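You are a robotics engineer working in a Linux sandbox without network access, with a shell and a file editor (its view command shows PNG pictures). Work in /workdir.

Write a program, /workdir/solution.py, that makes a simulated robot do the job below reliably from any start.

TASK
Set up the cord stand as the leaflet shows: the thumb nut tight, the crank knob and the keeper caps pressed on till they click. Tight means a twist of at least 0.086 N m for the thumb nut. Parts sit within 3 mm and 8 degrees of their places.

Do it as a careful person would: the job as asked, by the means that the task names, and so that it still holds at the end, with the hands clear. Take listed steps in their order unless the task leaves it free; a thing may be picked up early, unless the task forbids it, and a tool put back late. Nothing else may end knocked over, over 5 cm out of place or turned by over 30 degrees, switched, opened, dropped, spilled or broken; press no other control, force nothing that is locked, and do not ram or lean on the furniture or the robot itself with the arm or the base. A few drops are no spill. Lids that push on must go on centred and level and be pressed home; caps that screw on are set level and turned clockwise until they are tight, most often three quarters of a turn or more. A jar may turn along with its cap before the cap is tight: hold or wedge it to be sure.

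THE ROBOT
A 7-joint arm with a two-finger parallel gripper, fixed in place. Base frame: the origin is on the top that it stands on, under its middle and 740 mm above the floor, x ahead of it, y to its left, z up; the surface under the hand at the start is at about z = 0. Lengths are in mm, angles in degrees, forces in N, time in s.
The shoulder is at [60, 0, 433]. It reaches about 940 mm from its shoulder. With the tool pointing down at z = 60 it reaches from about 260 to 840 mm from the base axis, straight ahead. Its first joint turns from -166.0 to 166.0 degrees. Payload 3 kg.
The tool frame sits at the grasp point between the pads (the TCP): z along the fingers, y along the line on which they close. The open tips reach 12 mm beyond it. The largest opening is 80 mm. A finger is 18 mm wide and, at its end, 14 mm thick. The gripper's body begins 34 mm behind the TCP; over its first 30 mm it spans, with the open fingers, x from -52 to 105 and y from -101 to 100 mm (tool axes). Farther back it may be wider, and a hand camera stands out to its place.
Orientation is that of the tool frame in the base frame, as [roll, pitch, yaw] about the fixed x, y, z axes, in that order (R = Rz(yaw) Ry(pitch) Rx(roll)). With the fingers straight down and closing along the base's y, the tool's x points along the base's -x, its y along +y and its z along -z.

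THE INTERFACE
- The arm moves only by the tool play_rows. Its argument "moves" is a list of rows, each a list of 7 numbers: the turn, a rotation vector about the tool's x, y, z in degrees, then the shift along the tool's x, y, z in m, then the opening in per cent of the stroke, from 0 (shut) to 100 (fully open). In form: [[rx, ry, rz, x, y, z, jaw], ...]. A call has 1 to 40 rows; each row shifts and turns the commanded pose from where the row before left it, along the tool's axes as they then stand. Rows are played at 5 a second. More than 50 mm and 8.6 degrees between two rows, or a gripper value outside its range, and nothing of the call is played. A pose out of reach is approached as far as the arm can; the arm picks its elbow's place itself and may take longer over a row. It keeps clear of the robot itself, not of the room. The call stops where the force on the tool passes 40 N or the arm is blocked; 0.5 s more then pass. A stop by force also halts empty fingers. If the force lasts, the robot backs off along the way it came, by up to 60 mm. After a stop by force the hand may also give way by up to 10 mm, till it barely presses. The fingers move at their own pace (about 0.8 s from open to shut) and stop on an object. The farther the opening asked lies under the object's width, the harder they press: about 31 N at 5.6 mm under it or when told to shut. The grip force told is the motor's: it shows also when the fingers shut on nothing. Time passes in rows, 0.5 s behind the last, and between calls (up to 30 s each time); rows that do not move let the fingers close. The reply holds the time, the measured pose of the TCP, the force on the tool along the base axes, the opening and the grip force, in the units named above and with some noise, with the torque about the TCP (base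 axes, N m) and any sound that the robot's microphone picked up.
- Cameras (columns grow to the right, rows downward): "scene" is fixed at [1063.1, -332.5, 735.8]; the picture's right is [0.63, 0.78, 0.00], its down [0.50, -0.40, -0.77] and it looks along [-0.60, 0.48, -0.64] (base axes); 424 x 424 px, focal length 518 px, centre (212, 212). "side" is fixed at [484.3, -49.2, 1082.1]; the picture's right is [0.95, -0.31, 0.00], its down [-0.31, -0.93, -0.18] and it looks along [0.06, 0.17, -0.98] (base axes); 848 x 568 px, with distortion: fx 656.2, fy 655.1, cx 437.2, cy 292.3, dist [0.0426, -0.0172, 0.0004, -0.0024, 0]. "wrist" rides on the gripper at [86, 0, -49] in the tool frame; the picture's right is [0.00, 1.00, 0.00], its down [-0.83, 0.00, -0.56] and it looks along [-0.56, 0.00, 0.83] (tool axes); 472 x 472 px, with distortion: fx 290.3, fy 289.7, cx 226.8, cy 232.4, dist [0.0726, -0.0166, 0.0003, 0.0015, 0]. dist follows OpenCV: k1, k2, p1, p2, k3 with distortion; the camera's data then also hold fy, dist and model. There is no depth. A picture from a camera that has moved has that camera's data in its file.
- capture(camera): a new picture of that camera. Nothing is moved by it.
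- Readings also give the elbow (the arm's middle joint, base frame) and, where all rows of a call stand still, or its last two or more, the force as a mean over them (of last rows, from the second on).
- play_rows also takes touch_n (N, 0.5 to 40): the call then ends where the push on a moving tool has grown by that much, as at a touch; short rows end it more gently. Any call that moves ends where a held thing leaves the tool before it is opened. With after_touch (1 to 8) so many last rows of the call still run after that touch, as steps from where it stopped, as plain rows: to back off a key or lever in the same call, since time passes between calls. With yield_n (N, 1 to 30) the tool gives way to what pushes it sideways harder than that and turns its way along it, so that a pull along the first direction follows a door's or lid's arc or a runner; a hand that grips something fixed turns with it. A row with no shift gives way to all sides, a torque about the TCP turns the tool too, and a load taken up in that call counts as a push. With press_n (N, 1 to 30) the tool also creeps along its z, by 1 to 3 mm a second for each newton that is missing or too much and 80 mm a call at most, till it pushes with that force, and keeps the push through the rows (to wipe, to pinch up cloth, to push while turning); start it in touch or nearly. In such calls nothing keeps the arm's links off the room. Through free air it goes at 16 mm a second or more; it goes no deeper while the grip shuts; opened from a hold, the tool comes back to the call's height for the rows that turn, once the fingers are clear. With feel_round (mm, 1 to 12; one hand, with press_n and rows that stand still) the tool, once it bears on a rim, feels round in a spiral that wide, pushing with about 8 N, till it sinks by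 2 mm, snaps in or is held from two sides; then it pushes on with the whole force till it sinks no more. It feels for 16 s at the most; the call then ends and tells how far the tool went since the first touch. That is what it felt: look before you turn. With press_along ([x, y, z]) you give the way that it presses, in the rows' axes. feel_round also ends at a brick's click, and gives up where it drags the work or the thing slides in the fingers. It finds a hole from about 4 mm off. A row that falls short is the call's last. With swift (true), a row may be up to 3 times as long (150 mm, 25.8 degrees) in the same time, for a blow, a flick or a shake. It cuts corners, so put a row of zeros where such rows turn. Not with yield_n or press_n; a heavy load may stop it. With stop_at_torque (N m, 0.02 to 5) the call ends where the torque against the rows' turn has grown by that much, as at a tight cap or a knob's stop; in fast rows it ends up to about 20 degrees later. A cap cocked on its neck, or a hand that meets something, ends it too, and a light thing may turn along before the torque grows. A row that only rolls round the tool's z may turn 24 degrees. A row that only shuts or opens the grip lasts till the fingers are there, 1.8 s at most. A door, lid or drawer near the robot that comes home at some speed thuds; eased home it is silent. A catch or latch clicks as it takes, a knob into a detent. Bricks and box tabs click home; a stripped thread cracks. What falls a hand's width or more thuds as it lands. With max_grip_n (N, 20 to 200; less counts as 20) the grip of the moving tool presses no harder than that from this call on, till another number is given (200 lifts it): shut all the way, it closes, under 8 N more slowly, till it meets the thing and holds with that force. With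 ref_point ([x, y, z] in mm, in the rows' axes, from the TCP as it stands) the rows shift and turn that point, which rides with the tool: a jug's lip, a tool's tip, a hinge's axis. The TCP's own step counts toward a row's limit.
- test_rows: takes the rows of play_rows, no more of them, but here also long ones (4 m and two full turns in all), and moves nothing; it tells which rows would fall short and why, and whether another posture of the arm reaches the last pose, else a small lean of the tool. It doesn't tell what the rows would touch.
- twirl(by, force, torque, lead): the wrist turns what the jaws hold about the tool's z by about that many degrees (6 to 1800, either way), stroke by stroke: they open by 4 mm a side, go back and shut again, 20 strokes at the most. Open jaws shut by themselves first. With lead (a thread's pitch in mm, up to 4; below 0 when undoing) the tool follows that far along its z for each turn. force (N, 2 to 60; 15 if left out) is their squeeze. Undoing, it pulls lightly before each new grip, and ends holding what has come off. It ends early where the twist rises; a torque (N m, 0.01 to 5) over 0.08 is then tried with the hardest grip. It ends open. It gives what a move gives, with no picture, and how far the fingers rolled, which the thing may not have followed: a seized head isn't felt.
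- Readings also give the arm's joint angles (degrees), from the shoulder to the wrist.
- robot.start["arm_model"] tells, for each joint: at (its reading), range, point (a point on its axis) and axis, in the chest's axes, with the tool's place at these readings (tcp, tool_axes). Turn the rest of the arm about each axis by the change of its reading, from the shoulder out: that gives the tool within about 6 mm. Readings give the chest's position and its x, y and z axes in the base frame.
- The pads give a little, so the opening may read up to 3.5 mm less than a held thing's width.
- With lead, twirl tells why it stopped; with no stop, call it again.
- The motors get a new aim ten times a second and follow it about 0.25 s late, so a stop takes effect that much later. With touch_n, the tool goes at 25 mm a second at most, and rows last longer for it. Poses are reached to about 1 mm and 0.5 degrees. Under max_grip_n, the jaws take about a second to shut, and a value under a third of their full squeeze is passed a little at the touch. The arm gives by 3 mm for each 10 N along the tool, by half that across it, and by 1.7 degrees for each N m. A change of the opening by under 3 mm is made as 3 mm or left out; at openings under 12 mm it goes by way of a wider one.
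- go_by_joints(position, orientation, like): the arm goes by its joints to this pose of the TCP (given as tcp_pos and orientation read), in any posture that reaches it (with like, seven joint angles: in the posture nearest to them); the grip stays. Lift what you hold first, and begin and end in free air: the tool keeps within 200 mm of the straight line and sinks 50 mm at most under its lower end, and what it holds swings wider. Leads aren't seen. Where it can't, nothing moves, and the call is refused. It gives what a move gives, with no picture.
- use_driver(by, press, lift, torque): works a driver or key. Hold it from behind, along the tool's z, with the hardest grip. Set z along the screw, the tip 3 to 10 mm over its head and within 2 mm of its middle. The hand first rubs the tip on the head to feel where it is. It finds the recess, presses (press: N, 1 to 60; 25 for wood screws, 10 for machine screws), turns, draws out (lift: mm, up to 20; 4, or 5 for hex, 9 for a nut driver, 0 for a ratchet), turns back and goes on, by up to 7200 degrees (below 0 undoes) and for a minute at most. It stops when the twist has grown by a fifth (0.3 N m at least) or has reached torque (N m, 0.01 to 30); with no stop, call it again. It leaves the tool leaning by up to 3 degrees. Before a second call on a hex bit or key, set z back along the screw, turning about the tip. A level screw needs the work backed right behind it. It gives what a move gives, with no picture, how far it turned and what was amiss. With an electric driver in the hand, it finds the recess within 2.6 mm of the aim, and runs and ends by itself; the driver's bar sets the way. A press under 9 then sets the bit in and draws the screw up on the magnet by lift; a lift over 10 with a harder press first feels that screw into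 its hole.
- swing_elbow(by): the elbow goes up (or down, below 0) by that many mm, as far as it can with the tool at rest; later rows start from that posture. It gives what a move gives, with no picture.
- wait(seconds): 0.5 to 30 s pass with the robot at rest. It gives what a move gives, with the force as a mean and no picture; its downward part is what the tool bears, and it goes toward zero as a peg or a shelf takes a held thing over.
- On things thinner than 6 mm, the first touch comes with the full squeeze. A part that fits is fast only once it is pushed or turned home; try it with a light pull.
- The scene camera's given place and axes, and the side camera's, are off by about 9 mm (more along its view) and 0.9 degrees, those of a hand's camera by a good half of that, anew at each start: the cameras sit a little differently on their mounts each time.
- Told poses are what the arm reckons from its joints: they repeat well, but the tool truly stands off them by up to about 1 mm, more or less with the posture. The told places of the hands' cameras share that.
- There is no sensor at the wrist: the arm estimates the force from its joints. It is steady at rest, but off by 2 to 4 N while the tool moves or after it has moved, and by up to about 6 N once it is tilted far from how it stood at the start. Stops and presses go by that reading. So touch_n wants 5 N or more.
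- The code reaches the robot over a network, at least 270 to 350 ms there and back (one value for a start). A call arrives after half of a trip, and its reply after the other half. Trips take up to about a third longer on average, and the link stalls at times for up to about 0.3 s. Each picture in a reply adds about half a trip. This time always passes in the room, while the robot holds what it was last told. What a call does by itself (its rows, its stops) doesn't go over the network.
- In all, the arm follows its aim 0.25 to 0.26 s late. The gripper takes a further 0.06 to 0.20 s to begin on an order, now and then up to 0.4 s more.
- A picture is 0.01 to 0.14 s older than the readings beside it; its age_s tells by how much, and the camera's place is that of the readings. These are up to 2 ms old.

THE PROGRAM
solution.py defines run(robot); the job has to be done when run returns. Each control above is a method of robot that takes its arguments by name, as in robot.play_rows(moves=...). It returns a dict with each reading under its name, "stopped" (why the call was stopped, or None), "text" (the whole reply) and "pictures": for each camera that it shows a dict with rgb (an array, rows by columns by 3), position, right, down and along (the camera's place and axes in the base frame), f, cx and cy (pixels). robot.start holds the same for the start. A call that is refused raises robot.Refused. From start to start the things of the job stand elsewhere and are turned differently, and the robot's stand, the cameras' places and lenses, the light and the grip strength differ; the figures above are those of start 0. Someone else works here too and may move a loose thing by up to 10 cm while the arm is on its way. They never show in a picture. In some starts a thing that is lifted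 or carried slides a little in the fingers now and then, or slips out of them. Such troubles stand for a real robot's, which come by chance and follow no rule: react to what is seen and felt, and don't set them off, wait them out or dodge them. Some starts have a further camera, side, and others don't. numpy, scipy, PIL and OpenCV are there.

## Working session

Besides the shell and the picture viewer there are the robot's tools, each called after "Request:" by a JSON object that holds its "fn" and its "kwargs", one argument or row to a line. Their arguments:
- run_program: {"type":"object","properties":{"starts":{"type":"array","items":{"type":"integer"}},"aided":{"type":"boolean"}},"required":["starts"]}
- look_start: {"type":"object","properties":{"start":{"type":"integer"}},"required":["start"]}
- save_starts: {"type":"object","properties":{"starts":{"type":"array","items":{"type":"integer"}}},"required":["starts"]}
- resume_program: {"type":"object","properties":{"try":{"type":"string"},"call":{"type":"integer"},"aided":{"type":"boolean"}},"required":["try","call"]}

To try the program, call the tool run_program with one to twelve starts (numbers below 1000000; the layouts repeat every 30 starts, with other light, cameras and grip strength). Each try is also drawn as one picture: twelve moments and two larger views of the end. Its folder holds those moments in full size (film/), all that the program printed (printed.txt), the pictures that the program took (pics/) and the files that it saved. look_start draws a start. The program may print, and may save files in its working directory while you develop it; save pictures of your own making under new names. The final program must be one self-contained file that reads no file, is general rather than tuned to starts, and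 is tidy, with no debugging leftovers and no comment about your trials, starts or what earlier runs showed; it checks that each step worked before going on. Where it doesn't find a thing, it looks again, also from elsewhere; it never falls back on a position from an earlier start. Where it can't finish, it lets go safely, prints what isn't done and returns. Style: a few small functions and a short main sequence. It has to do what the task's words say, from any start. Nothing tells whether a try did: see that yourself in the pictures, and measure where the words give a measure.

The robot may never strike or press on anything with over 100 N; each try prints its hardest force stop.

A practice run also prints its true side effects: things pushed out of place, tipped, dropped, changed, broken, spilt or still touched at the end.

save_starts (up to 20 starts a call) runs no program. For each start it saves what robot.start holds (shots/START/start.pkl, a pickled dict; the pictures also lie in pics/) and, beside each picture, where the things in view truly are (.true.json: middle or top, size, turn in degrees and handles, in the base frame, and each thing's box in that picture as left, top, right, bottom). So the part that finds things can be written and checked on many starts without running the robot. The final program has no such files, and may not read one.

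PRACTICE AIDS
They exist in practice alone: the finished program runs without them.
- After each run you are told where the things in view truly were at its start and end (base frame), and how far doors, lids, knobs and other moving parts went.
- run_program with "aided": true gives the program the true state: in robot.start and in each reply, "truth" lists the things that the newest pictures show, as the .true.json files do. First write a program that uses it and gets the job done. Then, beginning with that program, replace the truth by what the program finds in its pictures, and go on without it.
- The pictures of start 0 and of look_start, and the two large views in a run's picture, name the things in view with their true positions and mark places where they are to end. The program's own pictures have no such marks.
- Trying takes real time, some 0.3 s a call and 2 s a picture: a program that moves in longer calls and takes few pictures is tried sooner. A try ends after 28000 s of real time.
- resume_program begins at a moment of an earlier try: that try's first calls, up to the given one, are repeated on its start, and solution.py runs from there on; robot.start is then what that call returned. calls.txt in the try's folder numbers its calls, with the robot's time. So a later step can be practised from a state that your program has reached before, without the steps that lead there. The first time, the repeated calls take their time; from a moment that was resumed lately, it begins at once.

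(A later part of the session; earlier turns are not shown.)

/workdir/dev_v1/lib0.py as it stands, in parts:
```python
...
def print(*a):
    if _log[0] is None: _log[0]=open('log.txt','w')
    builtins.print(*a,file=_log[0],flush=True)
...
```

```bash
cp /workdir/solution.py /workdir/dev/bak/final_071.py; ls /workdir/runs/071_start400 | head; cat /workdir/runs/071_start400/printed.txt | head -20; grep -n "twirl" /workdir/runs/071_start400/calls.txt | head; cat /workdir/dev/debug.py | sed -n 1,200p
```

```text
calls.txt
film
film.png
pics
printed.txt
solution.py
tension disc: the part has slipped
spring: the part is no longer there
The cord stand is set up.
429:429 776.7 s twirl
430:430 826.9 s twirl
431:431 878.0 s twirl
432:432 890.9 s twirl
"""development only: wraps the solution's functions with logging"""
import functools,time,traceback,pickle,numpy as np
from spy import Spy,log
def install(M,mods=()):
    S={}
    def loc(p): a=S['scene'].arm; return (np.array(p)-a.calib[:3])@a.turn
    def truth(kind,near):
        T=[t for t in (S['spy'].truth or []) if t['name'].split()[-1]==kind.name.split()[-1]]
        if not T: return 'no truth'
        t=min(T,key=lambda t:np.linalg.norm(loc(t['centre'])-near))
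        return f"truth d={loc(t['centre'])-near} tilt {t.get('tilt')} yaw {M.wrap(t.get('yaw',0)-S['scene'].arm.calib[3]):.0f}"
    def fmt(x):
        if isinstance(x,M.Part): return f'{x.kind.name}@{x.centre} t{x.tilt:.0f} az{M.azimuth(x.axis):.0f}'
        if isinstance(x,M.Pose): return f'P({x.p} y{M.wrap(x.yaw):.0f} l{x.lean:.0f})'
        if isinstance(x,M.Grasp): return f'G(c{x.cost:.0f} {fmt(x.pose)} w{x.width}/{x.opening} lay{x.lay:.0f} h{x.height:.0f} {x.ready})'
        if isinstance(x,M.Step): return f'{x.kind.name} {x.seat}'
        if isinstance(x,M.Kind): return x.name
        if isinstance(x,(M.Scene,M.Arm)): return ''
        if isinstance(x,M.View): return 'V'
        if isinstance(x,(list,tuple,range)): return '['+' '.join(fmt(y) for y in list(x)[:6])+']'
        if isinstance(x,(float,np.floating)): return f'{x:.2f}'
        return str(x)
    def wrap(owner,name,after=None,pre=True):
        f=getattr(owner,name,None)
        if f is None: return
        @functools.wraps(f)
        def g(*a,**k):
            if pre: log(f'> {name}',*map(fmt,a),f'[call {S["spy"].n}]')
            try: r=f(*a,**k)
            except M.Trouble as e: log(f'! {name} TROUBLE',e); raise
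            if after: after(r,*a,**k)
            return r
        for o in (owner,)+(tuple(mods) if owner is M else ()):
            if hasattr(o,name): setattr(o,name,g)
    init=M.Scene.__init__
    ALL=[s.kind for s in M.STEPS]
    def ini(self,robot,n): S['scene']=self; init(self,robot,list(ALL))
    M.Scene.__init__=ini
    def explored(r,sc):
        log('calib',np.round(sc.arm.calib,2).tolist()); log('loose',[f'{d:.1f} '+fmt(p) for d,p in sc.loose])
        import cv2; cv2.imwrite('clutter.png',np.uint8(np.clip(sc.clutter,0,255))[::-1])
    wrap(M.Scene,'explore',explored)
    def hyp(r,views,kind,near):
        log('  hyp',' | '.join(f'c{h[0]:.1f} m{h[1]:.1f} t{h[2].tilt:.0f}' for h in r[:3]),fmt(r[0][2])+' '+truth(kind,r[0][2].centre) if r else '')
        S.setdefault('hyp',[]).append((kind.name,near,[v.picture for v in views],S['spy'].truth))
    wrap(M,'hypotheses',hyp,False)
    wrap(M.Scene,'inspect'); wrap(M.Scene,'survey')
    wrap(M.Part,'cover',lambda r,p,v:log(f'  cover {r:.2f}',fmt(p),truth(p.kind,p.centre)),False)
    for n in 'mount set_down lower push_home tighten check_seated empty_hand'.split(): wrap(M,n)
    wrap(M,'take',None,False)
    wrap(M.Scene,'carry',lambda r,sc,g: log('  carry',r,fmt(g),f'd{sc.arm.distance(g.p):.0f} rel{M.wrap(g.yaw-sc.arm.bearing(g.p),-135):.0f}',np.round(sc.arm.reply['joint angles']).tolist(),'' if r else sc.arm.reply['stopped']),False)
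    wrap(M,'stem_direction',lambda r,v,e:S.__setitem__('stem',r) or log('  stem',np.round(r,2).tolist(),f'az{M.azimuth(r):.0f}',truth(e.kind,e.centre)),False)
    import json,os
    cfg=json.load(open('/workdir/dev/inject.json'))
    if 'steps' in cfg: M.STEPS[:]=[M.STEPS[i] for i in cfg['steps']]
    if cfg.get('flick'):
        mount0=M.mount
        def mount(sc,step):
            mount0(sc,step)
            if step.kind is not M.KNOB: return
            arm=sc.arm
            def wheel():
                arm.look(); return loc([t for t in S['spy'].truth if t['name'].endswith('knob')][0]['centre'])
            log('FLICK first',wheel()-[108,20,74])
            for yaw in 0,30,60,90,120,150,180,210:
                pose=M.Pose(wheel()+[0,0,6],yaw)
                if arm.strain(pose)>40 or not arm.travel(pose.raised(30),pose,34): continue
                arm.move(pose,step=3); arm.grip(0); arm.press(22); M.swing_crank(arm); M.let_go(sc)
                log('FLICK',yaw,wheel()-[108,20,74])
        M.mount=mount
    play=M.Arm.play
    def iplay(arm,rows,**k):
        sc=S['scene']
        if cfg and sc.held and arm.opening==0 and arm.gap>3 and not k and len(rows)>1 and S.get('drops',0)<cfg['max']:
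            rng=S.setdefault('rng',np.random.default_rng(int(abs(arm.robot.start['tcp_pos'][0])*10)+cfg['seed']))
            if rng.random()<cfg['p']*min(len(rows),30)/30 and S.setdefault('per',{}).get(S['kind'],0)<cfg['per']:
                S['drops']=S.get('drops',0)+1; S['per'][S['kind']]=S['per'].get(S['kind'],0)+1
                n=rng.integers(len(rows)); o=min((arm.gap+6)/0.8,100)
                opened=[r[:6]+[o] for r in rows[n:n+2]]
                arm.robot.play_rows(moves=rows[:n]+opened+[[0]*6+[o]]*2)
                arm.reply=dict(arm.robot.play_rows(moves=[[0]*7]),stopped='the held thing left the tool'); arm.shut_at=arm.measured().p
                log('! DROP',S['kind'],fmt(arm.measured()),f'row {n}/{len(rows)}')
                return False
        return play(arm,rows,**k)
    M.Arm.play=iplay
    fetch=M.fetch
    def fe(scene,kind): S['kind']=kind.name; return fetch(scene,kind)
    M.fetch=fe
    wrap(M.Scene,'go',lambda r,*a,**k: isinstance(r,M.Grasp) and log('> take',fmt(r),f'd{S["scene"].arm.distance(r.pose.p):.0f} rel{M.wrap(r.pose.yaw-S["scene"].arm.bearing(r.pose.p),-135):.0f} [call {S["spy"].n}]'),False)
    go=M.Scene.go
    def go2(sc,options,target=None,**k):
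        options=list(options)
        try: return go(sc,options,target,**k)
        except M.Trouble:
            log('  nogo',len(options),'options',fmt(target),'near:',[f'{d:.0f} '+fmt(p) for d,p in sc.loose if target and np.hypot(*(p.centre-target.centre)[:2])<90])
            S.setdefault('nogo',[]).append(dict(loose=[(d,p.kind.name,p.centre,p.axis) for d,p in sc.loose],posts=[tuple(p) for p in sc.posts],target=target and (target.kind.name,target.centre,target.axis),stem=S.get('stem')))
            raise
    M.Scene.go=go2
    wrap(M.Arm,'travel',lambda r,arm,goal,last,o: r or log('  travel refused',fmt(last),f'd{arm.distance(last.p):.0f} rel{M.wrap(last.yaw-arm.bearing(last.p),-135):.0f}'),False)
    wrap(M,'crank_angle',lambda r,v,w:log('  crank',r,truth(w.kind,w.centre)),False)
    look=M.Arm.look
    def lk(self):
        v=look(self)
        K=S.setdefault('known',{})
        for t in S['spy'].truth or []:
            n=t['name'].split()[-1]; c=np.array(t['centre'])
            if n in('spool','knob','cap','wheel','roller','spring','nut','eye','disc') and not any(np.linalg.norm(c-k)<2.5 for k in K.setdefault(n,[])):
                K[n].append(c); p=loc(c)
                if S['scene'].balance is not None and np.linalg.norm(p-self.measured().p)>32 and not(abs(p[0])<125 and abs(p[1])<60 and p[2]>40): log('  NEW',n,p,t.get('tilt'),f'[call {S["spy"].n}]')
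        if self.opening==0 and S['spy'].truth:
            m=self.measured(); T=[t for t in S['spy'].truth if np.linalg.norm(loc(t['centre'])-m.p)<32]
            log('  inhand',[(t['name'],(loc(t['centre'])-m.p)@m.R,t.get('tilt')) for t in T],'tcp err',m.p-self.pose.p)
        return v
    M.Arm.look=lk
    if cfg.get('extra'):
        ch=M.check_held
        def chk(scene):
            arm=scene.arm
            S.setdefault('held',[]).append((S['kind'],S['spy'].n,arm.look().picture,arm.measured(),S['spy'].truth,arm.reply['finger_gap'])); return ch(scene)
        M.check_held=chk
    def endcheck():
        T=[]
        for cam in 'wrist','scene','side':
            try: T+=S['spy'].capture(camera=cam).get('truth') or []
            except Exception: pass
        base=[t for t in T if t['name']=='cord stand base']
        want=[('eye',-40,30,47),('eye',-40,-30,47),('disc',2,0,52),('disc',2,0,58),('spring',2,0,69),('nut',2,0,83),('roller',80,-34,56),('wheel',80,20,61),('knob',108,20,74),('spool',-98,38,51),('spool',-98,-38,51),('cap',-98,38,88),('cap',-98,-38,88),('cap',80,20,81)]
        out=[]; worst=0
        for n,*p in [want[i] for i in cfg.get('steps',range(14))]:
            c=[(np.linalg.norm((np.array(t['centre'])-[*base[0]['centre'][:2],0])@M.spin(base[0]['yaw'])-p),t) for t in T if t['name'].endswith(n)]
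            d,t=min(c,key=lambda x:x[0],default=(99,{}))
            yaw=abs(M.wrap(2*(t.get('yaw',0)-base[0]['yaw'])))/2 if n in('eye','wheel') else 0
            if d>2.8 or 5<t.get('tilt',0)<175 or yaw>5.5: out.append(f"{n} d{d:.1f} t{t.get('tilt')} y{yaw:.0f}")
        print('CHECK',out or 'ok'); log('CHECK',out or 'ok')
    def run(robot):
        S['spy']=Spy(robot); t=time.process_time()
        try:
            M.run(S['spy'])
            if 'truth' in robot.start: endcheck()
        except Exception: log(traceback.format_exc()); raise
        finally:
            log('cpu',time.process_time()-t)
            if S.get('scene') is not None: pickle.dump(dict(calib=S['scene'].arm.calib,balance=S['scene'].balance,hyp=S.get('hyp'),nogo=S.get('nogo'),clutter=S['scene'].clutter,start={k:v for k,v in robot.start.items() if k!='pictures'},seat=S.get('seat'),held=[(a,b,c,tuple(d),e,f) for a,b,c,d,e,f in S.get('held',[])]),open('data.pkl','wb'))
    return run
```

View /workdir/runs/071_start405/film.png

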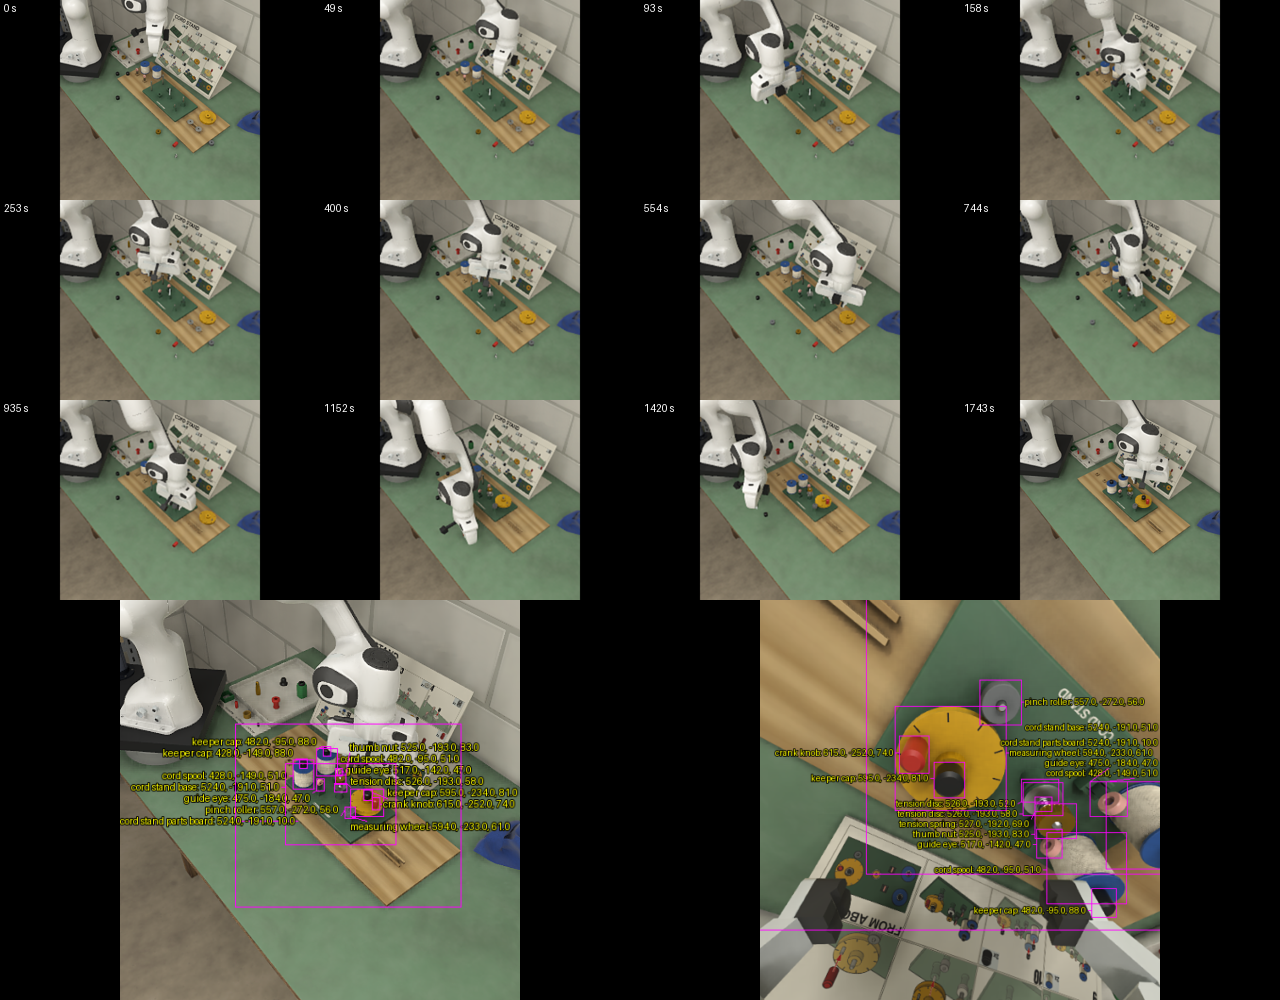

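```bash
mkdir -p /workdir/dev/ends && cd /workdir/dev && cat > endchk.py <<'EOF'
import sys,numpy as np
want=[('E',-40,30,47),('E',-40,-30,47),('D',2,0,52),('D',2,0,58),('S',2,0,69),('N',2,0,83),('R',80,-34,56),('W',80,20,61),('K',108,20,74),('P',-98,38,51),('P',-98,-38,51),('C',-98,38,88),('C',-98,-38,88),('C',80,20,81)]
for line in open(sys.argv[1]):
    if not line.strip(): continue
    name,rest=line.split(':'); T=[(t.split()[0],np.array(t.split()[1:],float)) for t in rest.split(';')]
    b=[v for n,v in T if n=='B'][0]; a=np.radians(b[2]); R=np.array([[np.cos(a),-np.sin(a),0],[np.sin(a),np.cos(a),0],[0,0,1]])
    ds=[];ys=[]
    for n,*p in want:
        d,v=min(((np.linalg.norm((v[:3]-[b[0],b[1],0])@R-p),v) for m,v in T if m==n),key=lambda x:x[0]); ds.append((d,n))
        if n=='E': ys.append(abs((v[3]-b[2]+90)%180-90))
        if n=='W': ys.append(abs((v[3]-b[2]+180)%360-180))
    print(name,'worst %.1f mm (%s)'%max(ds),'worst turn %.0f'%max(ys))
EOF
cat > ends/071.txt <<'EOF'
400: P 613 227 51;E 566 191 47 45;D 515 183 52;P 559 280 51;E 524 233 47 45;D 515 183 58;S 515 182 69;W 474 113 61 -135;R 436 152 56;N 515 182 83;K 454 94 74;C 613 226 88;C 474 113 81;C 559 280 88;B 517 184 -135
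401: P 558 210 51;E 565 121 47 45;D 514 112 52;P 612 156 51;E 523 163 47 45;D 515 112 58;S 515 112 69;W 474 43 61 -134;R 435 81 56;N 515 112 83;K 454 23 74;C 474 43 81;C 558 210 88;C 612 156 88;B 516 113 -135
402: P 613 226 51;E 567 191 47 45;D 515 182 52;P 559 280 51;E 524 234 47 45;D 515 182 58;S 515 182 69;W 474 113 61 -134;R 436 151 56;N 515 182 83;K 455 93 74;C 474 113 81;C 613 226 88;C 559 280 88;B 517 184 -135
403: P 427 -78 51;E 474 -114 47 -45;D 524 -122 58;P 481 -24 51;E 516 -71 47 -45;D 525 -122 52;S 524 -121 69;W 594 -163 61 -45;R 556 -201 56;N 525 -122 83;K 614 -183 74;C 481 -24 88;C 594 -163 81;C 427 -78 88;B 523 -120 -45
404: P 613 227 51;E 524 233 47 45;D 516 182 52;P 559 280 51;E 566 191 47 43;D 516 182 58;S 515 181 69;W 475 113 61 -134;R 436 151 56;N 515 182 83;K 455 93 74;C 559 280 88;C 613 226 88;C 474 113 81;B 517 184 -135
405: P 428 -149 51;E 475 -184 47 -46;D 526 -193 52;P 482 -95 51;E 517 -142 47 135;D 526 -193 58;S 527 -192 69;W 594 -233 61 -42;R 557 -272 56;N 525 -193 83;K 615 -252 74;C 428 -149 88;C 482 -95 88;C 595 -234 81;B 524 -191 -45
406: P 245 -524 51;E 156 -531 47 135;D 147 -479 52;P 191 -578 51;E 198 -488 47 -45;D 148 -480 58;S 147 -479 69;W 78 -439 61 136;R 116 -401 56;N 147 -480 83;K 58 -420 74;C 245 -524 88;C 78 -439 81;C 191 -577 88;B 149 -481 135
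407: P 407 197 51;E 465 205 47 -180;D 507 235 52;P 407 273 51;E 466 265 47 180;D 507 234 58;S 507 234 69;W 585 255 61 -3;R 585 201 56;N 507 235 83;K 613 254 74;C 585 255 81;C 407 197 88;C 407 273 88;B 505 235 0
408: P 594 245 51;E 602 156 47 45;D 551 147 52;P 649 191 51;E 559 198 47 44;D 551 147 58;S 551 147 69;W 510 78 61 -135;R 471 116 56;N 551 147 83;K 490 58 74;C 510 78 81;C 648 191 88;C 594 245 88;B 552 149 -135
409: P 407 197 51;E 465 205 47 0;D 507 235 58;P 407 273 51;E 465 265 47 0;D 507 234 52;S 506 234 69;W 585 255 61 0;R 585 201 56;N 507 235 83;K 613 255 74;C 407 197 88;C 585 255 81;C 407 273 88;B 505 235 0
EOF
python3 endchk.py ends/071.txt; awk 'length>125' /workdir/solution.py | wc -l; grep -n "twirl" /workdir/runs/071_start40[1-9]/calls.txt | awk -F: '{print $1}' | uniq -c
```

```text
400 worst 0.9 mm (K) worst turn 0
401 worst 1.1 mm (E) worst turn 1
402 worst 0.8 mm (S) worst turn 1
403 worst 1.2 mm (E) worst turn 0
404 worst 1.7 mm (S) worst turn 2
405 worst 1.6 mm (S) worst turn 3
406 worst 1.3 mm (K) worst turn 1
407 worst 1.0 mm (S) worst turn 3
408 worst 0.9 mm (P) worst turn 1
409 worst 1.4 mm (S) worst turn 0
2
      4 /workdir/runs/071_start401/calls.txt
      4 /workdir/runs/071_start402/calls.txt
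      4 /workdir/runs/071_start403/calls.txt
      4 /workdir/runs/071_start404/calls.txt
      4 /workdir/runs/071_start405/calls.txt
      4 /workdir/runs/071_start406/calls.txt
      4 /workdir/runs/071_start407/calls.txt
      4 /workdir/runs/071_start408/calls.txt
      4 /workdir/runs/071_start409/calls.txt
```

Request:
{"fn": "run_program", "kwargs": {
  "starts": [410,411,412,413,414,415,416,417,418,419],
  "aided": false
}}

```text
start 410: the program ran to its end; ended at 1710 s after 873 calls; force stops 0; side effects: none; picture: runs/072_start410/film.png
truly, at the start (base frame, mm): cord spool middle [794.0, 359.0, 33.0], turned 135.0 degrees; guide eye middle [689.0, 379.0, 33.0], turned -45.0 degrees; tension disc middle [376.0, 72.0, 19.0], turned -135.0 degrees; cord spool middle [708.0, 253.0, 37.0], turned -169.0 degrees; guide eye middle [640.0, 329.0, 33.0], turned -45.0 degrees; tension disc middle [337.0, 33.0, 19.0], turned -135.0 degrees; tension spring middle [247.0, 102.0, 8.0], turned 89.0 degrees; measuring wheel middle [415.0, -9.0, 21.0], turned -135.0 degrees; pinch roller middle [215.0, 12.0, 7.0], turned 5.0 degrees; thumb nut middle [331.0, 161.0, 16.0], turned 180.0 degrees; crank knob middle [243.0, 159.0, 8.0], turned 63.0 degrees; keeper cap middle [521.0, 522.0, 8.0], turned -76.0 degrees; keeper cap middle [584.0, 491.0, 8.0], turned -167.0 degrees; keeper cap middle [441.0, 387.0, 8.0], turned -96.0 degrees; cord stand leaflet middle [658.0, -56.0, 133.0], turned -139.0 degrees; cord stand base middle [516.0, 184.0, 51.0], turned -135.0 degrees
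truly, at the end (base frame, mm): cord spool middle [558.0, 280.0, 51.0], turned -139.0 degrees; guide eye middle [566.0, 191.0, 47.0], turned 45.0 degrees; tension disc middle [515.0, 183.0, 52.0], turned -120.0 degrees; cord spool middle [612.0, 226.0, 51.0], turned 131.0 degrees; guide eye middle [523.0, 234.0, 47.0], turned 45.0 degrees; tension disc middle [514.0, 183.0, 58.0], turned -105.0 degrees; tension spring middle [515.0, 183.0, 69.0], turned 145.0 degrees; measuring wheel middle [474.0, 113.0, 61.0], turned -137.0 degrees; pinch roller middle [435.0, 151.0, 56.0], turned 36.0 degrees; thumb nut middle [515.0, 183.0, 83.0], turned 171.0 degrees; crank knob middle [454.0, 94.0, 74.0], turned -35.0 degrees; keeper cap middle [612.0, 227.0, 88.0], turned -92.0 degrees; keeper cap middle [559.0, 280.0, 88.0], turned 163.0 degrees; keeper cap middle [474.0, 113.0, 81.0], turned -126.0 degrees; cord stand base middle [516.0, 184.0, 51.0], turned -135.0 degrees; cord stand parts board middle [516.0, 184.0, 10.0], turned -135.0 degrees
spring: the part is no longer there
The cord stand is set up.

start 411: the program ran to its end; ended at 1643 s after 859 calls; force stops 0; side effects: none; picture: runs/072_start411/film.png
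truly, at the start (base frame, mm): cord spool middle [759.0, 361.0, 37.0], turned 81.0 degrees; guide eye middle [689.0, 379.0, 33.0], turned -45.0 degrees; tension disc middle [376.0, 72.0, 19.0], turned -135.0 degrees; cord spool middle [648.0, 152.0, 37.0], turned -139.0 degrees; guide eye middle [640.0, 329.0, 33.0], turned -45.0 degrees; tension disc middle [337.0, 33.0, 19.0], turned -135.0 degrees; tension spring middle [279.0, -25.0, 8.0], turned 136.0 degrees; measuring wheel middle [415.0, -9.0, 21.0], turned -135.0 degrees; pinch roller middle [217.0, 122.0, 7.0], turned -86.0 degrees; thumb nut middle [301.0, 155.0, 8.0], turned 128.0 degrees; crank knob middle [299.0, 0.0, 17.0], turned 5.0 degrees; keeper cap middle [566.0, 532.0, 8.0], turned -124.0 degrees; keeper cap middle [699.0, 536.0, 8.0], turned 129.0 degrees; keeper cap middle [341.0, 136.0, 17.0], turned 117.0 degrees; cord stand base middle [516.0, 184.0, 51.0], turned -135.0 degrees; cord stand parts board middle [516.0, 184.0, 10.0], turned -135.0 degrees
truly, at the end (base frame, mm): cord spool middle [612.0, 227.0, 51.0], turned 82.0 degrees; guide eye middle [565.0, 191.0, 47.0], turned 45.0 degrees; tension disc middle [515.0, 183.0, 52.0], turned -120.0 degrees; cord spool middle [558.0, 280.0, 51.0], turned -124.0 degrees; guide eye middle [523.0, 234.0, 47.0], turned 45.0 degrees; tension disc middle [515.0, 182.0, 58.0], turned -105.0 degrees; tension spring middle [514.0, 182.0, 69.0], turned 166.0 degrees; measuring wheel middle [474.0, 113.0, 61.0], turned -134.0 degrees; pinch roller middle [436.0, 152.0, 56.0], turned -151.0 degrees; thumb nut middle [515.0, 183.0, 83.0], turned 5.0 degrees; crank knob middle [455.0, 93.0, 74.0], turned -12.0 degrees; keeper cap middle [474.0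, 113.0, 81.0], turned -109.0 degrees; keeper cap middle [559.0, 280.0, 88.0], turned 23.0 degrees; keeper cap middle [612.0, 226.0, 88.0], turned 177.0 degrees; cord stand base middle [516.0, 184.0, 51.0], turned -135.0 degrees; cord stand parts board middle [516.0, 184.0, 10.0], turned -135.0 degrees
The cord stand is set up.

start 412: the program ran to its end; ended at 1893 s after 961 calls; force stops 0; side effects: none; picture: runs/072_start412/film.png
truly, at the start (base frame, mm): cord spool middle [829.0, 270.0, 37.0], turned 176.0 degrees; guide eye middle [725.0, 343.0, 33.0], turned -45.0 degrees; tension disc middle [412.0, 37.0, 19.0], turned -135.0 degrees; cord spool middle [758.0, 204.0, 37.0], turned 106.0 degrees; guide eye middle [675.0, 294.0, 33.0], turned -45.0 degrees; tension disc middle [373.0, -2.0, 19.0], turned -135.0 degrees; tension spring middle [250.0, 0.0, 8.0], turned -80.0 degrees; measuring wheel middle [462.0, -77.0, 21.0], turned 151.0 degrees; pinch roller middle [281.0, 96.0, 7.0], turned 162.0 degrees; thumb nut middle [443.0, 199.0, 16.0], turned 39.0 degrees; crank knob middle [273.0, -71.0, 8.0], turned 23.0 degrees; keeper cap middle [711.0, 415.0, 17.0], turned -53.0 degrees; keeper cap middle [755.0, 453.0, 8.0], turned -78.0 degrees; keeper cap middle [506.0, 355.0, 8.0], turned -20.0 degrees; cord stand base middle [551.0, 149.0, 51.0], turned -135.0 degrees; cord stand parts board middle [551.0, 149.0, 10.0], turned -135.0 degrees
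truly, at the end (base frame, mm): cord spool middle [595.0, 245.0, 51.0], turned -116.0 degrees; guide eye middle [602.0, 156.0, 47.0], turned 45.0 degrees; tension disc middle [550.0, 148.0, 58.0], turned -120.0 degrees; cord spool middle [648.0, 192.0, 51.0], turned 106.0 degrees; guide eye middle [559.0, 199.0, 47.0], turned 45.0 degrees; tension disc middle [550.0, 148.0, 52.0], turned -105.0 degrees; tension spring middle [550.0, 147.0, 69.0], turned -28.0 degrees; measuring wheel middle [509.0, 78.0, 61.0], turned -137.0 degrees; pinch roller middle [471.0, 117.0, 56.0], turned 132.0 degrees; thumb nut middle [551.0, 147.0, 83.0], turned 93.0 degrees; crank knob middle [489.0, 59.0, 74.0], turned -104.0 degrees; keeper cap middle [648.0, 191.0, 88.0], turned -52.0 degrees; keeper cap middle [594.0, 245.0, 88.0], turned -159.0 degrees; keeper cap middle [510.0, 78.0, 81.0], turned -51.0 degrees; cord stand base middle [552.0, 149.0, 51.0], turned -135.0 degrees; cord stand parts board middle [552.0, 149.0, 10.0], turned -135.0 degrees
guide eye: the part has slipped
tension disc: the part has slipped
crank knob: the part is no longer there
The cord stand is set up.

start 413: the program ran to its end; ended at 1926 s after 966 calls; force stops 0; side effects: none; picture: runs/072_start413/film.png
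truly, at the start (base frame, mm): cord spool middle [360.0, -171.0, 37.0], turned -125.0 degrees; guide eye middle [270.0, -195.0, 33.0], turned 0.0 degrees; tension disc middle [265.0, -633.0, 19.0], turned -90.0 degrees; cord spool middle [350.0, -271.0, 37.0], turned -90.0 degrees; guide eye middle [270.0, -265.0, 33.0], turned 0.0 degrees; tension disc middle [265.0, -688.0, 19.0], turned -90.0 degrees; tension spring middle [155.0, -766.0, 5.0], turned -51.0 degrees; measuring wheel middle [350.0, -663.0, 21.0], turned -90.0 degrees; pinch roller middle [156.0, -697.0, 12.0], turned 171.0 degrees; thumb nut middle [100.0, -608.0, 7.0], turned 133.0 degrees; crank knob middle [108.0, -661.0, 8.0], turned -138.0 degrees; keeper cap middle [102.0, -173.0, 8.0], turned -1.0 degrees; keeper cap middle [231.0, -162.0, 17.0], turned -118.0 degrees; keeper cap middle [71.0, -425.0, 8.0], turned -159.0 degrees; cord stand leaflet middle [557.0, -362.0, 133.0], turned -93.0 degrees; cord stand base middle [285.0, -455.0, 51.0], turned -90.0 degrees
truly, at the end (base frame, mm): cord spool middle [247.0, -358.0, 51.0], turned -95.0 degrees; guide eye middle [256.0, -416.0, 47.0], turned 90.0 degrees; tension disc middle [285.0, -457.0, 58.0], turned -75.0 degrees; cord spool middle [324.0, -357.0, 51.0], turned -90.0 degrees; guide eye middle [315.0, -416.0, 47.0], turned 90.0 degrees; tension disc middle [285.0, -458.0, 52.0], turned -75.0 degrees; tension spring middle [285.0, -457.0, 69.0], turned -10.0 degrees; measuring wheel middle [305.0, -536.0, 61.0], turned -86.0 degrees; pinch roller middle [251.0, -536.0, 56.0], turned -177.0 degrees; thumb nut middle [285.0, -457.0, 83.0], turned 141.0 degrees; crank knob middle [307.0, -564.0, 74.0], turned -16.0 degrees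; keeper cap middle [305.0, -535.0, 81.0], turned -173.0 degrees; keeper cap middle [247.0, -357.0, 88.0], turned -127.0 degrees; keeper cap middle [323.0, -357.0, 88.0], turned -99.0 degrees; cord stand base middle [285.0, -455.0, 51.0], turned -90.0 degrees; cord stand parts board middle [285.0, -455.0, 10.0], turned -90.0 degrees
keeper cap: the part is no longer there
keeper cap: the fingers did not get down to the part
The cord stand is set up.

start 414: the program ran to its end; ended at 1788 s after 916 calls; force stops 0; side effects: none; picture: runs/072_start414/film.png
truly, at the start (base frame, mm): cord spool middle [719.0, -420.0, 33.0], turned -96.0 degrees; guide eye middle [705.0, -270.0, 33.0], turned -90.0 degrees; tension disc middle [267.0, -265.0, 19.0], turned 180.0 degrees; cord spool middle [626.0, -326.0, 37.0], turned -67.0 degrees; guide eye middle [635.0, -270.0, 33.0], turned -90.0 degrees; tension disc middle [212.0, -265.0, 19.0], turned 180.0 degrees; tension spring middle [126.0, -213.0, 8.0], turned 148.0 degrees; measuring wheel middle [237.0, -350.0, 21.0], turned 180.0 degrees; pinch roller middle [218.0, -166.0, 16.0], turned -11.0 degrees; thumb nut middle [395.0, -114.0, 7.0], turned -129.0 degrees; crank knob middle [211.0, -225.0, 17.0], turned -28.0 degrees; keeper cap middle [669.0, -123.0, 8.0], turned 118.0 degrees; keeper cap middle [749.0, -10.0, 8.0], turned -69.0 degrees; keeper cap middle [632.0, -46.0, 8.0], turned 57.0 degrees; cord stand base middle [445.0, -285.0, 51.0], turned 180.0 degrees; cord stand parts board middle [445.0, -285.0, 10.0], turned 180.0 degrees
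truly, at the end (base frame, mm): cord spool middle [543.0, -247.0, 51.0], turned 26.0 degrees; guide eye middle [486.0, -315.0, 47.0], turned -180.0 degrees; tension disc middle [444.0, -285.0, 52.0], turned -180.0 degrees; cord spool middle [544.0, -323.0, 51.0], turned -67.0 degrees; guide eye middle [485.0, -255.0, 47.0], turned 180.0 degrees; tension disc middle [444.0, -285.0, 58.0], turned -135.0 degrees; tension spring middle [445.0, -285.0, 69.0], turned 157.0 degrees; measuring wheel middle [366.0, -305.0, 61.0], turned -177.0 degrees; pinch roller middle [366.0, -251.0, 56.0], turned 3.0 degrees; thumb nut middle [443.0, -285.0, 83.0], turned -126.0 degrees; crank knob middle [338.0, -307.0, 74.0], turned -106.0 degrees; keeper cap middle [543.0, -247.0, 88.0], turned 150.0 degrees; keeper cap middle [365.0, -305.0, 81.0], turned -113.0 degrees; keeper cap middle [543.0, -323.0, 88.0], turned -3.0 degrees; cord stand base middle [445.0, -285.0, 51.0], turned 180.0 degrees; cord stand parts board middle [445.0, -285.0, 10.0], turned 180.0 degrees
tension disc: the fingers did not get down to the part
The cord stand is set up.

start 415: the program ran to its end; ended at 1454 s after 760 calls; force stops 0; side effects: none; picture: runs/072_start415/film.png
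truly, at the start (base frame, mm): cord spool middle [763.0, -350.0, 37.0], turned 180.0 degrees; guide eye middle [755.0, -270.0, 33.0], turned -90.0 degrees; tension disc middle [317.0, -265.0, 19.0], turned 180.0 degrees; cord spool middle [670.0, -345.0, 37.0], turned 81.0 degrees; guide eye middle [685.0, -270.0, 33.0], turned -90.0 degrees; tension disc middle [262.0, -265.0, 19.0], turned 180.0 degrees; tension spring middle [253.0, -220.0, 17.0], turned -45.0 degrees; measuring wheel middle [289.0, -387.0, 21.0], turned 67.0 degrees; pinch roller middle [128.0, -271.0, 7.0], turned 15.0 degrees; thumb nut middle [515.0, -88.0, 7.0], turned -137.0 degrees; crank knob middle [253.0, -183.0, 17.0], turned -126.0 degrees; keeper cap middle [799.0, -172.0, 17.0], turned 45.0 degrees; keeper cap middle [765.0, -49.0, 8.0], turned 129.0 degrees; keeper cap middle [374.0, -114.0, 8.0], turned -21.0 degrees
truly, at the end (base frame, mm): cord spool middle [593.0, -247.0, 51.0], turned -177.0 degrees; guide eye middle [535.0, -316.0, 47.0], turned 0.0 degrees; tension disc middle [493.0, -286.0, 58.0], turned -135.0 degrees; cord spool middle [594.0, -324.0, 51.0], turned 66.0 degrees; guide eye middle [535.0, -256.0, 47.0], turned 0.0 degrees; tension disc middle [493.0, -286.0, 52.0], turned -135.0 degrees; tension spring middle [492.0, -286.0, 69.0], turned 45.0 degrees; measuring wheel middle [415.0, -306.0, 61.0], turned -178.0 degrees; pinch roller middle [415.0, -252.0, 56.0], turned 60.0 degrees; thumb nut middle [493.0, -286.0, 83.0], turned 172.0 degrees; crank knob middle [387.0, -307.0, 74.0], turned -162.0 degrees; keeper cap middle [415.0, -306.0, 81.0], turned 120.0 degrees; keeper cap middle [593.0, -248.0, 88.0], turned 144.0 degrees; keeper cap middle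 [593.0, -324.0, 88.0], turned -51.0 degrees; cord stand base middle [495.0, -286.0, 51.0], turned 180.0 degrees; cord stand parts board middle [495.0, -286.0, 10.0], turned 180.0 degrees
cord spool: the part is no longer there
The cord stand is set up.

start 416: the program ran to its end; ended at 1625 s after 834 calls; force stops 0; side effects: none; picture: runs/072_start416/film.png
truly, at the start (base frame, mm): cord spool middle [761.0, 292.0, 37.0], turned -67.0 degrees; guide eye middle [654.0, 343.0, 33.0], turned -45.0 degrees; tension disc middle [341.0, 37.0, 19.0], turned -135.0 degrees; cord spool middle [703.0, 166.0, 32.0], turned -42.0 degrees; guide eye middle [604.0, 294.0, 33.0], turned -45.0 degrees; tension disc middle [302.0, -2.0, 19.0], turned -135.0 degrees; tension spring middle [259.0, 47.0, 17.0], turned -53.0 degrees; measuring wheel middle [380.0, -44.0, 21.0], turned -135.0 degrees; pinch roller middle [207.0, 64.0, 7.0], turned 21.0 degrees; thumb nut middle [403.0, 338.0, 7.0], turned -88.0 degrees; crank knob middle [211.0, -71.0, 8.0], turned 12.0 degrees; keeper cap middle [520.0, 490.0, 8.0], turned -148.0 degrees; keeper cap middle [691.0, 341.0, 17.0], turned 54.0 degrees; keeper cap middle [486.0, 389.0, 8.0], turned 124.0 degrees; cord stand base middle [481.0, 149.0, 51.0], turned -135.0 degrees; cord stand parts board middle [481.0, 149.0, 10.0], turned -135.0 degrees
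truly, at the end (base frame, mm): cord spool middle [523.0, 245.0, 51.0], turned -52.0 degrees; guide eye middle [530.0, 156.0, 47.0], turned 45.0 degrees; tension disc middle [479.0, 148.0, 58.0], turned -90.0 degrees; cord spool middle [576.0, 191.0, 51.0], turned 46.0 degrees; guide eye middle [488.0, 199.0, 47.0], turned 45.0 degrees; tension disc middle [479.0, 147.0, 52.0], turned 105.0 degrees; tension spring middle [480.0, 147.0, 69.0], turned -94.0 degrees; measuring wheel middle [439.0, 78.0, 61.0], turned -136.0 degrees; pinch roller middle [400.0, 116.0, 56.0], turned 81.0 degrees; thumb nut middle [479.0, 147.0, 83.0], turned -137.0 degrees; crank knob middle [419.0, 58.0, 74.0], turned -32.0 degrees; keeper cap middle [438.0, 78.0, 81.0], turned -88.0 degrees; keeper cap middle [577.0, 191.0, 88.0], turned 113.0 degrees; keeper cap middle [523.0, 245.0, 88.0], turned 125.0 degrees; cord stand base middle [481.0, 149.0, 51.0], turned -135.0 degrees; cord stand parts board middle [481.0, 149.0, 10.0], turned -135.0 degrees
The cord stand is set up.

start 417: the program ran to its end; ended at 1870 s after 971 calls; force stops 0; side effects: none; picture: runs/072_start417/film.png
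truly, at the start (base frame, mm): cord spool middle [392.0, 81.0, 37.0], turned -112.0 degrees; guide eye middle [329.0, -18.0, 33.0], turned 45.0 degrees; tension disc middle [635.0, -331.0, 19.0], turned -45.0 degrees; cord spool middle [595.0, -62.0, 32.0], turned -125.0 degrees; guide eye middle [378.0, -67.0, 33.0], turned 45.0 degrees; tension disc middle [674.0, -370.0, 19.0], turned -45.0 degrees; tension spring middle [718.0, -520.0, 8.0], turned -41.0 degrees; measuring wheel middle [716.0, -292.0, 21.0], turned -45.0 degrees; pinch roller middle [544.0, -470.0, 7.0], turned -10.0 degrees; thumb nut middle [426.0, -319.0, 7.0], turned 167.0 degrees; crank knob middle [700.0, -491.0, 8.0], turned -36.0 degrees; keeper cap middle [263.0, -152.0, 8.0], turned 128.0 degrees; keeper cap middle [245.0, -12.0, 10.0], turned 39.0 degrees; keeper cap middle [303.0, -293.0, 8.0], turned -98.0 degrees; cord stand base middle [523.0, -191.0, 51.0], turned -45.0 degrees; cord stand parts board middle [523.0, -191.0, 10.0], turned -45.0 degrees
truly, at the end (base frame, mm): cord spool middle [427.0, -149.0, 51.0], turned 170.0 degrees; guide eye middle [474.0, -185.0, 47.0], turned -45.0 degrees; tension disc middle [524.0, -193.0, 52.0], turned -18.0 degrees; cord spool middle [481.0, -95.0, 51.0], turned -148.0 degrees; guide eye middle [516.0, -142.0, 47.0], turned -45.0 degrees; tension disc middle [525.0, -194.0, 58.0], turned -15.0 degrees; tension spring middle [525.0, -192.0, 69.0], turned 70.0 degrees; measuring wheel middle [594.0, -234.0, 61.0], turned -43.0 degrees; pinch roller middle [555.0, -272.0, 56.0], turned 35.0 degrees; thumb nut middle [525.0, -193.0, 83.0], turned 163.0 degrees; crank knob middle [614.0, -253.0, 74.0], turned -1.0 degrees; keeper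 cap middle [594.0, -234.0, 81.0], turned 68.0 degrees; keeper cap middle [481.0, -95.0, 88.0], turned 68.0 degrees; keeper cap middle [427.0, -149.0, 88.0], turned -83.0 degrees; cord stand base middle [523.0, -191.0, 51.0], turned -45.0 degrees; cord stand parts board middle [523.0, -191.0, 10.0], turned -45.0 degrees
tension disc: the part has slipped
measuring wheel: the part has slipped
The cord stand is set up.

start 418: the program ran to its end; ended at 2078 s after 1010 calls; force stops 0; side effects: none; picture: runs/072_start418/film.png
truly, at the start (base frame, mm): cord spool middle [806.0, 307.0, 37.0], turned 30.0 degrees; guide eye middle [689.0, 379.0, 33.0], turned -45.0 degrees; tension disc middle [376.0, 72.0, 19.0], turned -135.0 degrees; cord spool middle [765.0, 239.0, 33.0], turned 153.0 degrees; guide eye middle [640.0, 329.0, 33.0], turned -45.0 degrees; tension disc middle [337.0, 33.0, 19.0], turned -135.0 degrees; tension spring middle [266.0, 57.0, 17.0], turned -105.0 degrees; measuring wheel middle [420.0, -1.0, 21.0], turned 50.0 degrees; pinch roller middle [189.0, 101.0, 7.0], turned 23.0 degrees; thumb nut middle [238.0, 262.0, 7.0], turned 45.0 degrees; crank knob middle [211.0, -16.0, 8.0], turned -116.0 degrees; keeper cap middle [645.0, 524.0, 8.0], turned 107.0 degrees; keeper cap middle [579.0, 484.0, 8.0], turned 61.0 degrees; keeper cap middle [390.0, 324.0, 8.0], turned -14.0 degrees; cord stand leaflet middle [724.0, -10.0, 133.0], turned -135.0 degrees; cord stand base middle [516.0, 184.0, 51.0], turned -135.0 degrees
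truly, at the end (base frame, mm): cord spool middle [559.0, 280.0, 51.0], turned -9.0 degrees; guide eye middle [566.0, 191.0, 47.0], turned 44.0 degrees; tension disc middle [516.0, 182.0, 52.0], turned -120.0 degrees; cord spool middle [613.0, 226.0, 51.0], turned 43.0 degrees; guide eye middle [524.0, 233.0, 47.0], turned 45.0 degrees; tension disc middle [515.0, 183.0, 58.0], turned -105.0 degrees; tension spring middle [516.0, 182.0, 69.0], turned 154.0 degrees; measuring wheel middle [475.0, 113.0, 61.0], turned -133.0 degrees; pinch roller middle [436.0, 151.0, 56.0], turned -131.0 degrees; thumb nut middle [515.0, 183.0, 83.0], turned 67.0 degrees; crank knob middle [455.0, 93.0, 74.0], turned 5.0 degrees; keeper cap middle [474.0, 113.0, 81.0], turned 12.0 degrees; keeper cap middle [559.0, 280.0, 88.0], turned 105.0 degrees; keeper cap middle [613.0, 226.0, 88.0], turned -44.0 degrees; cord stand base middle [517.0, 184.0, 51.0], turned -135.0 degrees; cord stand parts board middle [517.0, 184.0, 10.0], turned -135.0 degrees
cord spool: the part has slipped
The cord stand is set up.

start 419: the program ran to its end; ended at 1951 s after 1008 calls; force stops 0; side effects: none; picture: runs/072_start419/film.png
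truly, at the start (base frame, mm): cord spool middle [165.0, 417.0, 34.0], turned -153.0 degrees; guide eye middle [195.0, 270.0, 33.0], turned 90.0 degrees; tension disc middle [633.0, 265.0, 19.0], turned 0.0 degrees; cord spool middle [274.0, 404.0, 37.0], turned 123.0 degrees; guide eye middle [265.0, 270.0, 33.0], turned 90.0 degrees; tension disc middle [688.0, 265.0, 19.0], turned 0.0 degrees; tension spring middle [799.0, 217.0, 8.0], turned 16.0 degrees; measuring wheel middle [674.0, 395.0, 21.0], turned -167.0 degrees; pinch roller middle [744.0, 242.0, 16.0], turned -49.0 degrees; thumb nut middle [557.0, 157.0, 8.0], turned -25.0 degrees; crank knob middle [693.0, 104.0, 8.0], turned -74.0 degrees; keeper cap middle [195.0, 151.0, 10.0], turned 4.0 degrees; keeper cap middle [229.0, 274.0, 17.0], turned 90.0 degrees; keeper cap middle [325.0, 97.0, 8.0], turned -45.0 degrees; cord stand base middle [455.0, 285.0, 51.0], turned 0.0 degrees; cord stand parts board middle [455.0, 285.0, 10.0], turned 0.0 degrees
truly, at the end (base frame, mm): cord spool middle [357.0, 247.0, 51.0], turned -163.0 degrees; guide eye middle [415.0, 255.0, 47.0], turned 0.0 degrees; tension disc middle [457.0, 286.0, 52.0], turned 0.0 degrees; cord spool middle [357.0, 323.0, 51.0], turned 108.0 degrees; guide eye middle [415.0, 316.0, 47.0], turned 0.0 degrees; tension disc middle [457.0, 285.0, 58.0], turned -45.0 degrees; tension spring middle [456.0, 286.0, 69.0], turned 94.0 degrees; measuring wheel middle [535.0, 305.0, 61.0], turned 1.0 degrees; pinch roller middle [535.0, 251.0, 56.0], turned -49.0 degrees; thumb nut middle [457.0, 285.0, 83.0], turned -28.0 degrees; crank knob middle [563.0, 306.0, 74.0], turned -44.0 degrees; keeper cap middle [357.0, 247.0, 88.0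], turned 88.0 degrees; keeper cap middle [357.0, 323.0, 88.0], turned 104.0 degrees; keeper cap middle [535.0, 305.0, 81.0], turned -60.0 degrees; cord stand base middle [455.0, 285.0, 51.0], turned 0.0 degrees; cord stand parts board middle [455.0, 285.0, 10.0], turned 0.0 degrees
spring: the part is no longer there
keeper cap: the fingers did not find the part
The cord stand is set up.
```

```bash
cd /workdir/dev && cat > ends/072.txt <<'EOF'
410: P 558 280 51;E 566 191 47 45;D 515 183 52;P 612 226 51;E 523 234 47 45;D 514 183 58;S 515 183 69;W 474 113 61 -137;R 435 151 56;N 515 183 83;K 454 94 74;C 612 227 88;C 559 280 88;C 474 113 81;B 516 184 -135
411: P 612 227 51;E 565 191 47 45;D 515 183 52;P 558 280 51;E 523 234 47 45;D 515 182 58;S 514 182 69;W 474 113 61 -134;R 436 152 56;N 515 183 83;K 455 93 74;C 474 113 81;C 559 280 88;C 612 226 88;B 516 184 -135
412: P 595 245 51;E 602 156 47 45;D 550 148 58;P 648 192 51;E 559 199 47 45;D 550 148 52;S 550 147 69;W 509 78 61 -137;R 471 117 56;N 551 147 83;K 489 59 74;C 648 191 88;C 594 245 88;C 510 78 81;B 552 149 -135
413: P 247 -358 51;E 256 -416 47 90;D 285 -457 58;P 324 -357 51;E 315 -416 47 90;D 285 -458 52;S 285 -457 69;W 305 -536 61 -86;R 251 -536 56;N 285 -457 83;K 307 -564 74;C 305 -535 81;C 247 -357 88;C 323 -357 88;B 285 -455 -90
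414: P 543 -247 51;E 486 -315 47 -180;D 444 -285 52;P 544 -323 51;E 485 -255 47 180;D 444 -285 58;S 445 -285 69;W 366 -305 61 -177;R 366 -251 56;N 443 -285 83;K 338 -307 74;C 543 -247 88;C 365 -305 81;C 543 -323 88;B 445 -285 180
415: P 593 -247 51;E 535 -316 47 0;D 493 -286 58;P 594 -324 51;E 535 -256 47 0;D 493 -286 52;S 492 -286 69;W 415 -306 61 -178;R 415 -252 56;N 493 -286 83;K 387 -307 74;C 415 -306 81;C 593 -248 88;C 593 -324 88;B 495 -286 180
416: P 523 245 51;E 530 156 47 45;D 479 148 58;P 576 191 51;E 488 199 47 45;D 479 147 52;S 480 147 69;W 439 78 61 -136;R 400 116 56;N 479 147 83;K 419 58 74;C 438 78 81;C 577 191 88;C 523 245 88;B 481 149 -135
417: P 427 -149 51;E 474 -185 47 -45;D 524 -193 52;P 481 -95 51;E 516 -142 47 -45;D 525 -194 58;S 525 -192 69;W 594 -234 61 -43;R 555 -272 56;N 525 -193 83;K 614 -253 74;C 594 -234 81;C 481 -95 88;C 427 -149 88;B 523 -191 -45
418: P 559 280 51;E 566 191 47 44;D 516 182 52;P 613 226 51;E 524 233 47 45;D 515 183 58;S 516 182 69;W 475 113 61 -133;R 436 151 56;N 515 183 83;K 455 93 74;C 474 113 81;C 559 280 88;C 613 226 88;B 517 184 -135
419: P 357 247 51;E 415 255 47 0;D 457 286 52;P 357 323 51;E 415 316 47 0;D 457 285 58;S 456 286 69;W 535 305 61 1;R 535 251 56;N 457 285 83;K 563 306 74;C 357 247 88;C 357 323 88;C 535 305 81;B 455 285 0
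EOF
python3 endchk.py ends/072.txt
```

```text
410 worst 0.7 mm (D) worst turn 2
411 worst 1.3 mm (K) worst turn 1
412 worst 0.9 mm (K) worst turn 2
413 worst 2.2 mm (K) worst turn 4
414 worst 2.2 mm (K) worst turn 3
415 worst 1.0 mm (P) worst turn 2
416 worst 1.2 mm (P) worst turn 1
417 worst 1.7 mm (D) worst turn 2
418 worst 0.7 mm (N) worst turn 2
419 worst 1.4 mm (S) worst turn 1
```

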